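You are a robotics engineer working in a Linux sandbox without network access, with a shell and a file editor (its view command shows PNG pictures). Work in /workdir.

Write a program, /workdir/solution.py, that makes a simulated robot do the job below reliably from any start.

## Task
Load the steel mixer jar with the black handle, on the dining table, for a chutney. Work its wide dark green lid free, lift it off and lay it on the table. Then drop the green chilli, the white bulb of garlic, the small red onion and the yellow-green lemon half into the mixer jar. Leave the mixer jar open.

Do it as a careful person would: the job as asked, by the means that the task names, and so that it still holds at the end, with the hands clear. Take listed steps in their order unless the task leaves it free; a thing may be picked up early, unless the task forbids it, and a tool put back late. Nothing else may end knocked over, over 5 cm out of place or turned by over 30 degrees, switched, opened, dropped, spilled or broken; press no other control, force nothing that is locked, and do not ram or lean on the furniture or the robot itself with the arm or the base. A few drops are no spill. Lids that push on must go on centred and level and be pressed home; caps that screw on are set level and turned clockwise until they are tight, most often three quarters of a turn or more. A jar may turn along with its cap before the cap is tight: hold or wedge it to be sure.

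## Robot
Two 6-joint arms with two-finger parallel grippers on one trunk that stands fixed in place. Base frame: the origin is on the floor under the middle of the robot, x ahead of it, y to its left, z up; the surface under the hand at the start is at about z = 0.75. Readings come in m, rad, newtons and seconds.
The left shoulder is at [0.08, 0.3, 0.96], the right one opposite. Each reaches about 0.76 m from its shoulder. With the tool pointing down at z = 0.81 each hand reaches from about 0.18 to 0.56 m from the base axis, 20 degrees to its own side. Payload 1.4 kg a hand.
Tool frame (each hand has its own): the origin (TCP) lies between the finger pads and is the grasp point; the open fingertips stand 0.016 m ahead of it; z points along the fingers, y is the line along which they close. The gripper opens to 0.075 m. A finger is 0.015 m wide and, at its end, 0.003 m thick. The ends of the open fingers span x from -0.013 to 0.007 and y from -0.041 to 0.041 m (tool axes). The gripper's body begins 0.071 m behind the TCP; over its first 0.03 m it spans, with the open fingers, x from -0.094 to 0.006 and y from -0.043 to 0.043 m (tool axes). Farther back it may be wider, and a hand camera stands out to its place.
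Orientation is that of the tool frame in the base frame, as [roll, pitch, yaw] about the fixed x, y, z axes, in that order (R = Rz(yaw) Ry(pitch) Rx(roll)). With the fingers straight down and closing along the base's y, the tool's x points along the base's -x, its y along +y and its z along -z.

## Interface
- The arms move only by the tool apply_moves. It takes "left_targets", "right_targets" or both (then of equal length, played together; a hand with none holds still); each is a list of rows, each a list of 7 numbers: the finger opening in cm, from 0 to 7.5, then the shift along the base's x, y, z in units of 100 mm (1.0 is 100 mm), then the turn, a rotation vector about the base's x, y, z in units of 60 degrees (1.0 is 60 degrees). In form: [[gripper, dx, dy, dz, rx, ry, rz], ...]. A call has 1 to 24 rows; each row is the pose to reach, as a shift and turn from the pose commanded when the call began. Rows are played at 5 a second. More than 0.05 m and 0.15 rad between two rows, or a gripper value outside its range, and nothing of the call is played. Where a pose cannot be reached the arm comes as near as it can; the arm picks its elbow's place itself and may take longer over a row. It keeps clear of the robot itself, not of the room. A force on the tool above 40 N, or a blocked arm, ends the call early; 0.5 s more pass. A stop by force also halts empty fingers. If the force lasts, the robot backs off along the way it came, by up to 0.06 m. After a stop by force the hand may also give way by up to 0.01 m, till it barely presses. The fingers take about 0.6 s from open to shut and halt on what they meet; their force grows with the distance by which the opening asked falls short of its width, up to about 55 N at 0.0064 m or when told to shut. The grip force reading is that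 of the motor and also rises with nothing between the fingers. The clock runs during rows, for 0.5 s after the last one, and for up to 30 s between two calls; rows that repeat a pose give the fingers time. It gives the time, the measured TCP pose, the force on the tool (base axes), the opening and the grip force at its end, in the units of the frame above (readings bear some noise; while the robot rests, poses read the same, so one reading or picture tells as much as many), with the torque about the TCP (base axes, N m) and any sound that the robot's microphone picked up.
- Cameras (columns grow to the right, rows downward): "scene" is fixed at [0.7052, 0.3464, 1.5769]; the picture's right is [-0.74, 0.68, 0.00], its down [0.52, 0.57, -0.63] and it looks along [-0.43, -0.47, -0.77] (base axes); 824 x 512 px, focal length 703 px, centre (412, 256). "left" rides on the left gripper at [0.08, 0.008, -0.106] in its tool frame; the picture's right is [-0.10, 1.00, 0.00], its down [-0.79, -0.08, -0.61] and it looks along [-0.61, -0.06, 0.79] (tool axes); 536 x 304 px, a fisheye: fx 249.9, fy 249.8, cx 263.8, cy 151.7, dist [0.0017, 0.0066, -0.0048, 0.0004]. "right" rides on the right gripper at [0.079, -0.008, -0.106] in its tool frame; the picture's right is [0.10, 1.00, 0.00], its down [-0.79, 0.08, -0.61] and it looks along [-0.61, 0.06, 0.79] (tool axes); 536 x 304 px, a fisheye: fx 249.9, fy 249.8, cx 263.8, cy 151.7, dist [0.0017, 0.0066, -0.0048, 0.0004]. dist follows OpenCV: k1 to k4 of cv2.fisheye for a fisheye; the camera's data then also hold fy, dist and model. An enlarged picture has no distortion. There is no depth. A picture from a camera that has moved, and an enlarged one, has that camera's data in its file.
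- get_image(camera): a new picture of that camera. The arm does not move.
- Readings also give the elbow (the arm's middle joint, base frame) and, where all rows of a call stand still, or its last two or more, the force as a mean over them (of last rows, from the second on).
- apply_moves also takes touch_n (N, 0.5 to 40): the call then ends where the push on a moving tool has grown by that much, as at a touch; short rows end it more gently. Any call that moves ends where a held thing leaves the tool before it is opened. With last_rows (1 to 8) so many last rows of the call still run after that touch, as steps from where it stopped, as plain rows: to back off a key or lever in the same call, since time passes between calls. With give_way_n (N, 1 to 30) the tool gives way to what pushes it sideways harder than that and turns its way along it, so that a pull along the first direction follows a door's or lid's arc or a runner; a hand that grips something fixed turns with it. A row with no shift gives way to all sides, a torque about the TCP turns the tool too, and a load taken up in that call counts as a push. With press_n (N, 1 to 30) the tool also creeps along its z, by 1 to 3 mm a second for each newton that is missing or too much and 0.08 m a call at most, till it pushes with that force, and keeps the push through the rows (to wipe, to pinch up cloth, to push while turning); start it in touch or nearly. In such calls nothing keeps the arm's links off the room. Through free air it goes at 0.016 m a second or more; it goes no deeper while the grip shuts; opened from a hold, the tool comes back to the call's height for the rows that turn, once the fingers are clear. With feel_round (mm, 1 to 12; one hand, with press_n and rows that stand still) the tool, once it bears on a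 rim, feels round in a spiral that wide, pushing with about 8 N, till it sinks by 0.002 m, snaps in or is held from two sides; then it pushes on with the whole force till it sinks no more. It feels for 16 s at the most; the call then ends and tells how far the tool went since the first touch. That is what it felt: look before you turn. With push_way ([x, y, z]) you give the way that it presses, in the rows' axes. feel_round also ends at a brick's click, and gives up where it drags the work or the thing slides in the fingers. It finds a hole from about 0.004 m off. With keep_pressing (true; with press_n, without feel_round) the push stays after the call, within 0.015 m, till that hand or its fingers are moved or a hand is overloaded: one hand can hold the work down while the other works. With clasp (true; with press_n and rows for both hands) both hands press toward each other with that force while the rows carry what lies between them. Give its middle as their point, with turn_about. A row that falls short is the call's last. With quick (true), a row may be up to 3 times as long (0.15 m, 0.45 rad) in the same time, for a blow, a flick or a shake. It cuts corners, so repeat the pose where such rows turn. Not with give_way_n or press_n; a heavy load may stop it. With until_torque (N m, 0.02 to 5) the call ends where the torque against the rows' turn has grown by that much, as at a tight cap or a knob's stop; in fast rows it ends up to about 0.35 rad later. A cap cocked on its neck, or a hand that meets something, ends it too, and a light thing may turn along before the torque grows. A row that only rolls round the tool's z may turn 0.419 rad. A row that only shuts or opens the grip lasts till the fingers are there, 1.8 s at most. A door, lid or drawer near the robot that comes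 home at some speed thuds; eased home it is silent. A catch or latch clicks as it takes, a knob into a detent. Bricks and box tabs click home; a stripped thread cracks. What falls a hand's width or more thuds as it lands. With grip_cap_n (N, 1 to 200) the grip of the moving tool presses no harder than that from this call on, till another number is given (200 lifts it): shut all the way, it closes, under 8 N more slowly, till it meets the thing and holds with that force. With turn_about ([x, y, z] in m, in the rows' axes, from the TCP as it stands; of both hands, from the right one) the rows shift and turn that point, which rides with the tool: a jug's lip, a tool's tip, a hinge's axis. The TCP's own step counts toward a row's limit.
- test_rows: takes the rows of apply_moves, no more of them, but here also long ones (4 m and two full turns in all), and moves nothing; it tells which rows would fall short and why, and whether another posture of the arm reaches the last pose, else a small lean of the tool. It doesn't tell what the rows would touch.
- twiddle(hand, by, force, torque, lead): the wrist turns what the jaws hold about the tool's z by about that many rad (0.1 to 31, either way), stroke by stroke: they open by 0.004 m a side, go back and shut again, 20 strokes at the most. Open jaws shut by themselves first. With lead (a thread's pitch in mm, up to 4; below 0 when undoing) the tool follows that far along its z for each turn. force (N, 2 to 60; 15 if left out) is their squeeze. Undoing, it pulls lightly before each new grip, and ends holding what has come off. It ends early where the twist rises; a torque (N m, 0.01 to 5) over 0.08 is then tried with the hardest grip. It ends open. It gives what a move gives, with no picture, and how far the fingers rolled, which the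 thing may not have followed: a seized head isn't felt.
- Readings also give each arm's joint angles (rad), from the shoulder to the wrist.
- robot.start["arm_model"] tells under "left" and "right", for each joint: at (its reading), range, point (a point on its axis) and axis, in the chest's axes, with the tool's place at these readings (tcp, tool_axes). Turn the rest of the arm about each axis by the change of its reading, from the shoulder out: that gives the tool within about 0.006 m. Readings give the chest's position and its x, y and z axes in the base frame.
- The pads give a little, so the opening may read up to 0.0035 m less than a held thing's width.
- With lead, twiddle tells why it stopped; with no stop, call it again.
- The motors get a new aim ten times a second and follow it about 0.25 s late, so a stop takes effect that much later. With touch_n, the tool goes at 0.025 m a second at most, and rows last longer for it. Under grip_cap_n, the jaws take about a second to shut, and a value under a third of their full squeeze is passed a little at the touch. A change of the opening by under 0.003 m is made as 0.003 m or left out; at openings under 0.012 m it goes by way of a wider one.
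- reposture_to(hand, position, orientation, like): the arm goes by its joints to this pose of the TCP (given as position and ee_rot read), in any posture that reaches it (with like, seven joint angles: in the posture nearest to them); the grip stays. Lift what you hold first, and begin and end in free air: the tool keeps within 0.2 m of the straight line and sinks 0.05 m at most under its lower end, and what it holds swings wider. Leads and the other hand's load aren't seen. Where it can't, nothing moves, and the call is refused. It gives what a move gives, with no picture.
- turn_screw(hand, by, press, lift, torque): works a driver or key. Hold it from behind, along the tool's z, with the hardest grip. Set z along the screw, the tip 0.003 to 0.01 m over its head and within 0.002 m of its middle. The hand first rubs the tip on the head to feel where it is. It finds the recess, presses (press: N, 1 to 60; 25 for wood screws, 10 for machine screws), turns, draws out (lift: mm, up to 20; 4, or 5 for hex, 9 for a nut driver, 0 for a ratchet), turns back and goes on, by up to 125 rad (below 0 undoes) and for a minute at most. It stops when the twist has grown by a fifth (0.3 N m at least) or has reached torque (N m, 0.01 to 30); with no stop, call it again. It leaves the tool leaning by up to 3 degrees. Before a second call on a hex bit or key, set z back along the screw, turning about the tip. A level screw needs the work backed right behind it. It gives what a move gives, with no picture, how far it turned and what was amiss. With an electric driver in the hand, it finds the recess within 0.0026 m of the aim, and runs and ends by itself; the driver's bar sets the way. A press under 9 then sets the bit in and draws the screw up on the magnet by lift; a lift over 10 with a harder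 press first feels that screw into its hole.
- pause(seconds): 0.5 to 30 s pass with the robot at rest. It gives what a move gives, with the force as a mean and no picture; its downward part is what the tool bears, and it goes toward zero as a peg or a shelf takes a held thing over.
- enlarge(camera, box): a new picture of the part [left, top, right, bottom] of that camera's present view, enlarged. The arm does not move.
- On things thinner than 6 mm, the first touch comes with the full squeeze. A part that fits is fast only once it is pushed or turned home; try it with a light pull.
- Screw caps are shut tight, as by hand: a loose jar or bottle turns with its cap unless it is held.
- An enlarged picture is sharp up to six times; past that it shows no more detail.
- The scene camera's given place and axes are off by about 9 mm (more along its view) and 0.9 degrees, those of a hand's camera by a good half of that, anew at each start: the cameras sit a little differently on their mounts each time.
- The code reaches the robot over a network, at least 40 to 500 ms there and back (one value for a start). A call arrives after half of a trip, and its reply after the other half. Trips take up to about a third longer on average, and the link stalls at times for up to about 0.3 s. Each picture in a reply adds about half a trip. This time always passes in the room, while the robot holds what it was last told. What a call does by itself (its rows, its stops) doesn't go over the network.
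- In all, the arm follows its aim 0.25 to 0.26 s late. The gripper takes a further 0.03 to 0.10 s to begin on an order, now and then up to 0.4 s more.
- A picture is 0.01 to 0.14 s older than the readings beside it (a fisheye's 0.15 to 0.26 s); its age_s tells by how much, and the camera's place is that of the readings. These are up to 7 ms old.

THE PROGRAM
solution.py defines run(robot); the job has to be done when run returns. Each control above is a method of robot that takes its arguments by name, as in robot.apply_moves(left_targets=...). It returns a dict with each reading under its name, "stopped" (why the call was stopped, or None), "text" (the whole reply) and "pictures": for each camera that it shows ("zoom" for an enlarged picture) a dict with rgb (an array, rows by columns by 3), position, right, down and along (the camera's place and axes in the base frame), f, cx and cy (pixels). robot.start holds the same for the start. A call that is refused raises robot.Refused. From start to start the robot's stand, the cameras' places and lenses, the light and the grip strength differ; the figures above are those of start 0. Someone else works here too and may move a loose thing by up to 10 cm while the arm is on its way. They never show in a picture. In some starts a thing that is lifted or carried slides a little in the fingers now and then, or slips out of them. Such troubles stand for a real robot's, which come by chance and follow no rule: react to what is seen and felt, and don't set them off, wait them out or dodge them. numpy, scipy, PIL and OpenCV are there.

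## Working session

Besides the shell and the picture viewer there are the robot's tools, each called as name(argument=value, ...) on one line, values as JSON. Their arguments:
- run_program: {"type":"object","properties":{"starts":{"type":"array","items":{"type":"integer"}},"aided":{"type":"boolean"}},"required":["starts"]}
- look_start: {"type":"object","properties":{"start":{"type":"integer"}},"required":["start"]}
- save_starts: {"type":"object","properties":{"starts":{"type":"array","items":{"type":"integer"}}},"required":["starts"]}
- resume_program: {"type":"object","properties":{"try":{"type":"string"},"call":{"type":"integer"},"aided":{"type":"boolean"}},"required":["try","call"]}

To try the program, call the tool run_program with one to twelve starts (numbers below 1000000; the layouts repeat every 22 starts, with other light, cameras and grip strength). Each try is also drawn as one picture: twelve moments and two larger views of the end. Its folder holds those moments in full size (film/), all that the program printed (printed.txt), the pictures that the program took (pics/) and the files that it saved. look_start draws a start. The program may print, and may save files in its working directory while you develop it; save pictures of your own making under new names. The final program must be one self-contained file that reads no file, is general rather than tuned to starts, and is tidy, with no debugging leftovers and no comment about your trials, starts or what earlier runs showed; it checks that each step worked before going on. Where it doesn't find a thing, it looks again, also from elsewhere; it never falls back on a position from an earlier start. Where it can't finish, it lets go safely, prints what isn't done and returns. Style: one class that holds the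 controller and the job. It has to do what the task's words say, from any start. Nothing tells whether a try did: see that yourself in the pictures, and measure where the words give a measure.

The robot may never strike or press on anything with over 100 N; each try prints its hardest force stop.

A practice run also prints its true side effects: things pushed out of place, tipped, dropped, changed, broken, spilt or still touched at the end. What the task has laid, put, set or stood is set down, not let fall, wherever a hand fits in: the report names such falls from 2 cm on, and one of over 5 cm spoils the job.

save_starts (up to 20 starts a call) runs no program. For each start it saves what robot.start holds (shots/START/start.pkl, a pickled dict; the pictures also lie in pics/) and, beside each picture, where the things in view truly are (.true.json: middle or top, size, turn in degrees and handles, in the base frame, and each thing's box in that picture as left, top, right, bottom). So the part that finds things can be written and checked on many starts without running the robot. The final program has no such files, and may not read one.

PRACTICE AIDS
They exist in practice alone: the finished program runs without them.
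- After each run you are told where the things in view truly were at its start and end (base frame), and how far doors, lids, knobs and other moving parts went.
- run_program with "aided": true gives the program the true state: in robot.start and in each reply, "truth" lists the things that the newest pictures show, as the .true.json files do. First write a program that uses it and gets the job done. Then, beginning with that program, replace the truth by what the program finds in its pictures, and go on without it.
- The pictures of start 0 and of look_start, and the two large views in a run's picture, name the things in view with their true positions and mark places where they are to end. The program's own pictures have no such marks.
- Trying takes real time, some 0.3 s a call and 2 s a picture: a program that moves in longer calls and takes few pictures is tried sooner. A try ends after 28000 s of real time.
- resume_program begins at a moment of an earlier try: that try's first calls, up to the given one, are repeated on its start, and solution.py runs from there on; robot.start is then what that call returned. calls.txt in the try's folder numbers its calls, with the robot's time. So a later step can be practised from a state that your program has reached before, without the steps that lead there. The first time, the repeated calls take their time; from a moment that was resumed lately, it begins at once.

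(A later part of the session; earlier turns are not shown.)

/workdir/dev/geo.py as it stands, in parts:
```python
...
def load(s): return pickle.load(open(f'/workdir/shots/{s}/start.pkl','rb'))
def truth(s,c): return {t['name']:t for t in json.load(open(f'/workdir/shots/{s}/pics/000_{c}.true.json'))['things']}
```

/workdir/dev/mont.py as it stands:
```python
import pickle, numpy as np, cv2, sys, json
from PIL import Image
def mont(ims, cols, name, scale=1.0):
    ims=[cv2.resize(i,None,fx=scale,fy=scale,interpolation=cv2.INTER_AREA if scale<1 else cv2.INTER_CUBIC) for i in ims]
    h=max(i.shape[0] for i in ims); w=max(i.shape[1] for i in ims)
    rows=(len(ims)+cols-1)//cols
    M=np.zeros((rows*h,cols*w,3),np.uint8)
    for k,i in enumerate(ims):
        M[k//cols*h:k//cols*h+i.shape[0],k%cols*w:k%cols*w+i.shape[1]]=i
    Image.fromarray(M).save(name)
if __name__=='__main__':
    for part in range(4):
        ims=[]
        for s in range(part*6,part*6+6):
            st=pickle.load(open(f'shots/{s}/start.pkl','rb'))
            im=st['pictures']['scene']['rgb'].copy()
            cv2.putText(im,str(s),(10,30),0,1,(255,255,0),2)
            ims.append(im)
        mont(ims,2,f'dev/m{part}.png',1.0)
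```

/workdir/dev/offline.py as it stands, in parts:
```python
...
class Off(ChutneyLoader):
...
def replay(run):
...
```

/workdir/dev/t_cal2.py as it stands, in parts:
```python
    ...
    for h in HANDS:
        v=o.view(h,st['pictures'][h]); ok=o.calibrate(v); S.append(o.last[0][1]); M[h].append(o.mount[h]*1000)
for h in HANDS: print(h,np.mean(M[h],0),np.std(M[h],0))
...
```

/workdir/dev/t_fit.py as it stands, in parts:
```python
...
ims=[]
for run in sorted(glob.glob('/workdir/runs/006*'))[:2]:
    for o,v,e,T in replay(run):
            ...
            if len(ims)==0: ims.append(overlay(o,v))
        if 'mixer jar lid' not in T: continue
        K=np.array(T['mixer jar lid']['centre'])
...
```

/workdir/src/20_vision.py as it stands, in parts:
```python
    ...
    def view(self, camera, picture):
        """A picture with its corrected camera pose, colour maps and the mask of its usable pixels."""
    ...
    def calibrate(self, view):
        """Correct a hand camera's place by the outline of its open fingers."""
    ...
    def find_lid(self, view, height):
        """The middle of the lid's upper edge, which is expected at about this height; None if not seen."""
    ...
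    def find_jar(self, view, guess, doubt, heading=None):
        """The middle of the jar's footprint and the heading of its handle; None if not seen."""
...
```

View /workdir/dev/m1.png

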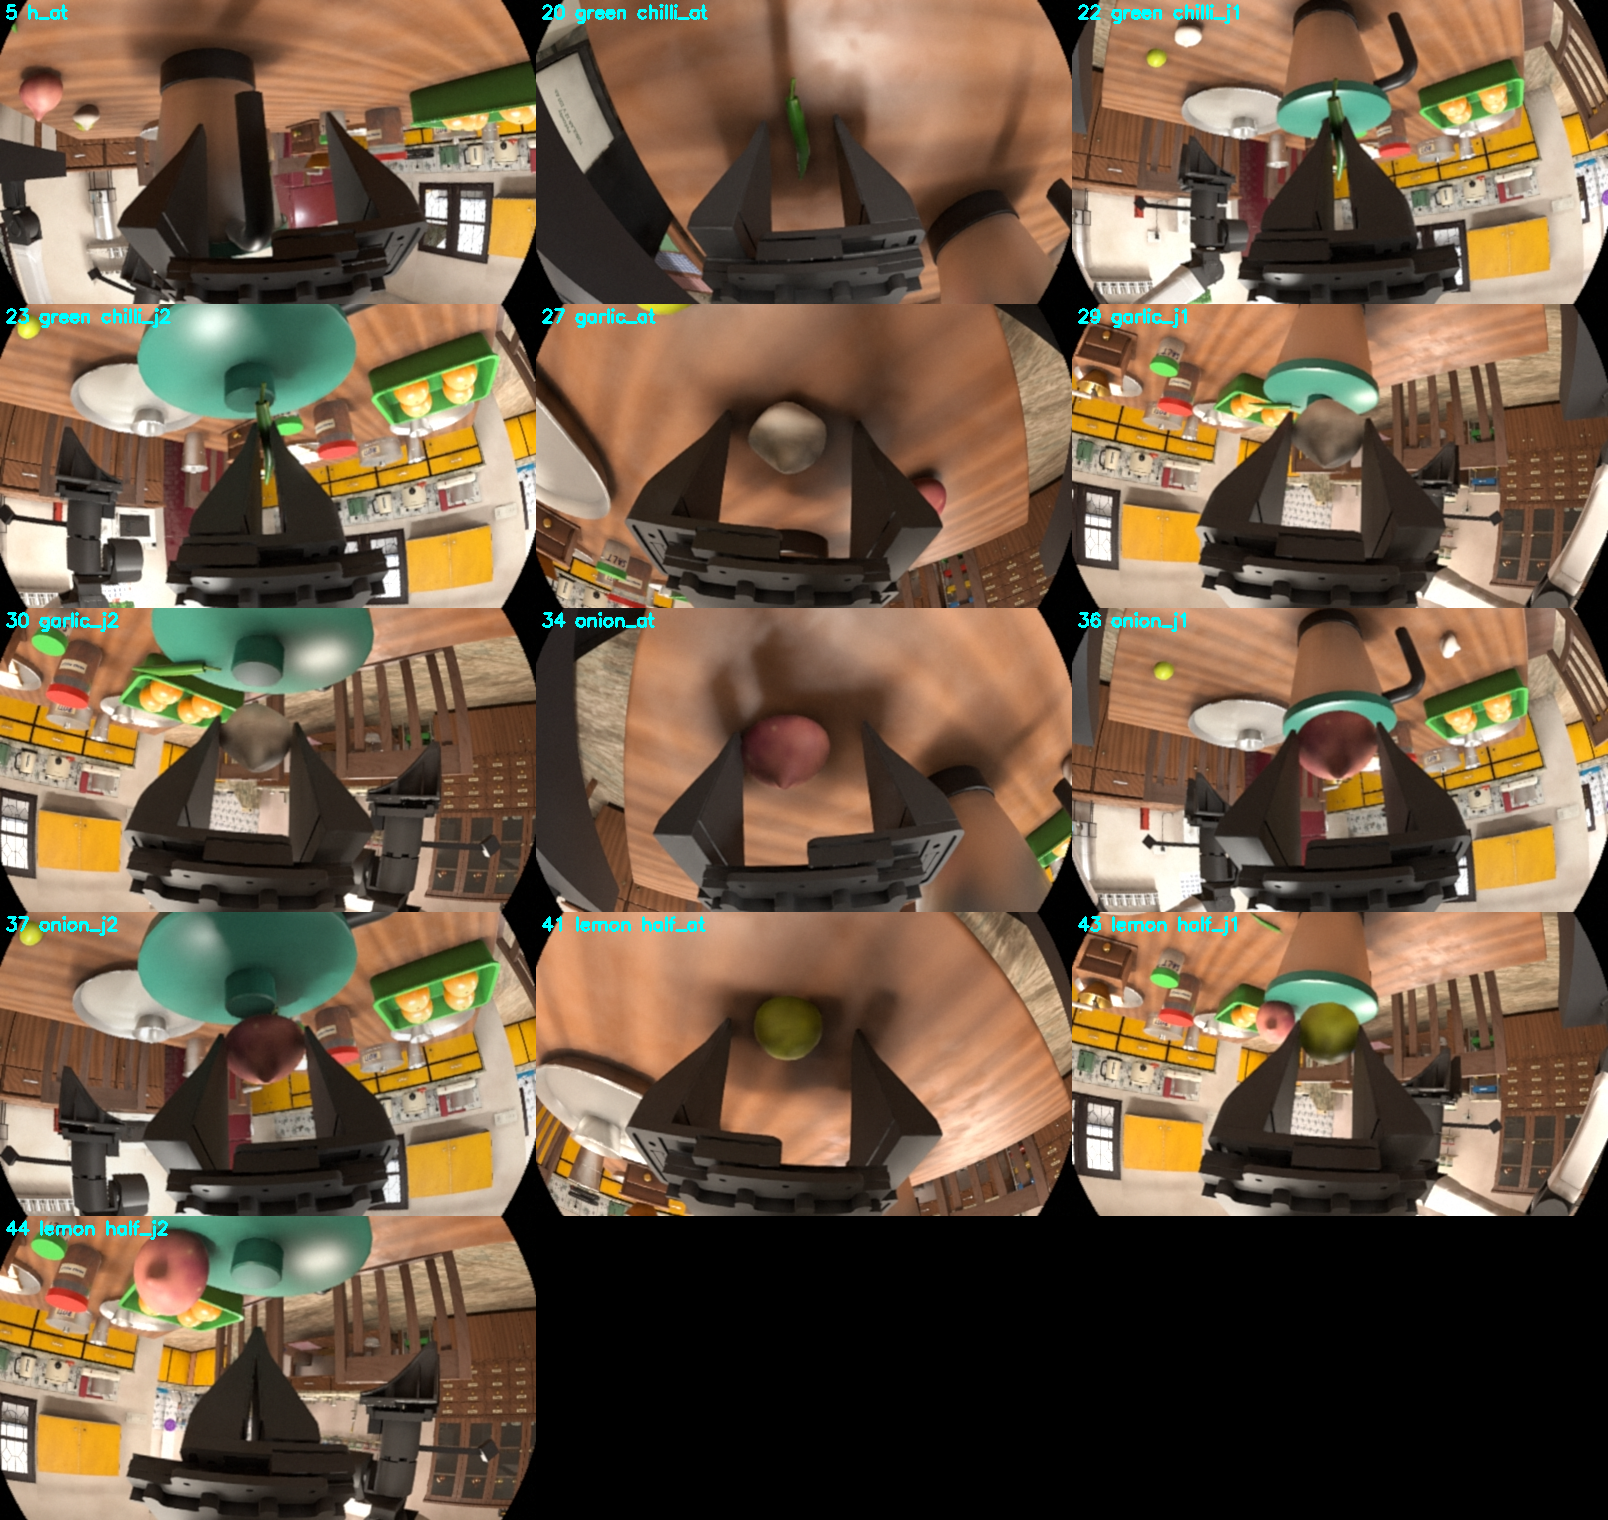

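```bash
cd /workdir/dev && cat > t_jar.py <<'EOF'
from offline import *
from geo import load,truth
def rep(o,v,K):
    lid=o.find_lid(v,0.921); ls=o.last[0][1] if lid is not None else 0
    j=o.find_jar(v,K+[0.015,-0.01,0] if lid is None else lid,0.025); js=o.last[0][1]
    return f"lid {None if lid is None else ((lid-K)[:2]*1000).round()} {ls:.2f} jar {None if j is None else (((j.foot-K)[:2]*1000).round(),round(np.degrees(j.heading)))} {js:.2f}"
for s in range(0,14):
    st=load(s); o=Off(); o.state=st; K=None
    for c in ('scene','left','right'):
        T=truth(s,c)
        if 'mixer jar lid' in T: K=np.array(T['mixer jar lid']['centre'])
    out=[]
    for c in ('scene','left'):
        v=o.view(c,st['pictures'][c])
        if c in HANDS: o.calibrate(v); v=o.view(c,st['pictures'][c])
        out.append(rep(o,v,K))
    print(s,' | '.join(out))
for run in sorted(glob.glob('/workdir/runs/006*')):
    for o,v,e,T in replay(run):
        if 'mixer jar lid' in T: K=np.array(T['mixer jar lid']['centre'])
        if e['tag'] in('sv1','sv2'): print(run[-6:],e['cam'],e['tag'],rep(o,v,K))
EOF
python t_jar.py
```

```text
0 lid [-8. -7.] 0.85 jar (array([-11., -14.]), 90) 0.47 | lid [ 1. -8.] 0.59 jar (array([ 18., -13.]), 36) 0.39
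1 lid [1. 7.] 0.86 jar (array([-1.,  2.]), 88) 0.44 | lid [6. 5.] 0.67 jar (array([15.,  0.]), 94) 0.68
2 lid [-20.   1.] 0.84 jar (array([-27.,  -6.]), 87) 0.57 | lid [-6.  2.] 0.59 jar (array([6., 4.]), 29) 0.44
3 lid [-16. -13.] 0.85 jar (array([-22., -20.]), 86) 0.65 | lid [-20. -10.] 0.66 jar (array([-18.,  -9.]), 4) 0.45
4 lid [-9. -8.] 0.78 jar (array([-13., -11.]), 87) 0.51 | lid [-12.  -4.] 0.63 jar (array([-6.,  0.]), 89) 0.66
5 lid [18. 21.] 0.92 jar None 0.26 | lid [22. 12.] 0.56 jar (array([12., 11.]), 18) 0.45
6 lid [ 9. 14.] 0.79 jar (array([ 8., 13.]), 86) 0.45 | lid [14. -3.] 0.53 jar (array([-2., 15.]), 15) 0.42
7 lid [ 7. 11.] 0.91 jar (array([-4.,  5.]), 98) 0.55 | lid [-6. -3.] 0.61 jar (array([ 3., -1.]), 91) 0.65
8 lid [22.  8.] 0.80 jar (array([23.,  6.]), 96) 0.65 | lid [  2. -12.] 0.63 jar (array([-3., -1.]), 91) 0.58
9 lid [ -3. -15.] 0.83 jar (array([ -3., -25.]), 100) 0.66 | lid [-1. -4.] 0.61 jar (array([-1., -7.]), 59) 0.43
10 lid [-15.  -2.] 0.72 jar (array([-10.,   1.]), 88) 0.76 | lid [-2.  4.] 0.64 jar (array([5., 0.]), 92) 0.67
11 lid [25. -3.] 0.84 jar (array([ 48., -17.]), 120) 0.49 | lid [ -3. -15.] 0.63 jar (array([-7., -3.]), 89) 0.59
12 lid [-20.  -8.] 0.84 jar (array([-33., -10.]), 92) 0.72 | lid [-19.  -1.] 0.60 jar (array([-19.,   7.]), 25) 0.37
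13 lid [-10.   1.] 0.91 jar (array([-14.,  -7.]), 87) 0.52 | lid [-15.  -8.] 0.59 jar (array([-17.,  -9.]), 88) 0.70
start0 right sv1 lid None 0.00 jar (array([-13.,  -1.]), 75) 0.44
start0 right sv2 lid [-5. -3.] 0.70 jar (array([-10.,  -5.]), -25) 0.52
start0 left sv1 lid None 0.00 jar (array([ 15., -28.]), 90) 0.53
start1 right sv1 lid None 0.00 jar (array([  1., -22.]), 115) 0.47
start1 right sv2 lid [ 9. -6.] 0.77 jar (array([ -3., -17.]), 96) 0.36
start1 left sv1 lid None 0.00 jar (array([ 24., -19.]), 88) 0.67
start2 right sv1 lid None 0.00 jar (array([4., 5.]), 152) 0.51
start2 right sv2 lid [ 1. -3.] 0.64 jar (array([  2., -10.]), 1) 0.46
start2 left sv1 lid None 0.00 jar (array([ 25., -20.]), 86) 0.65
```

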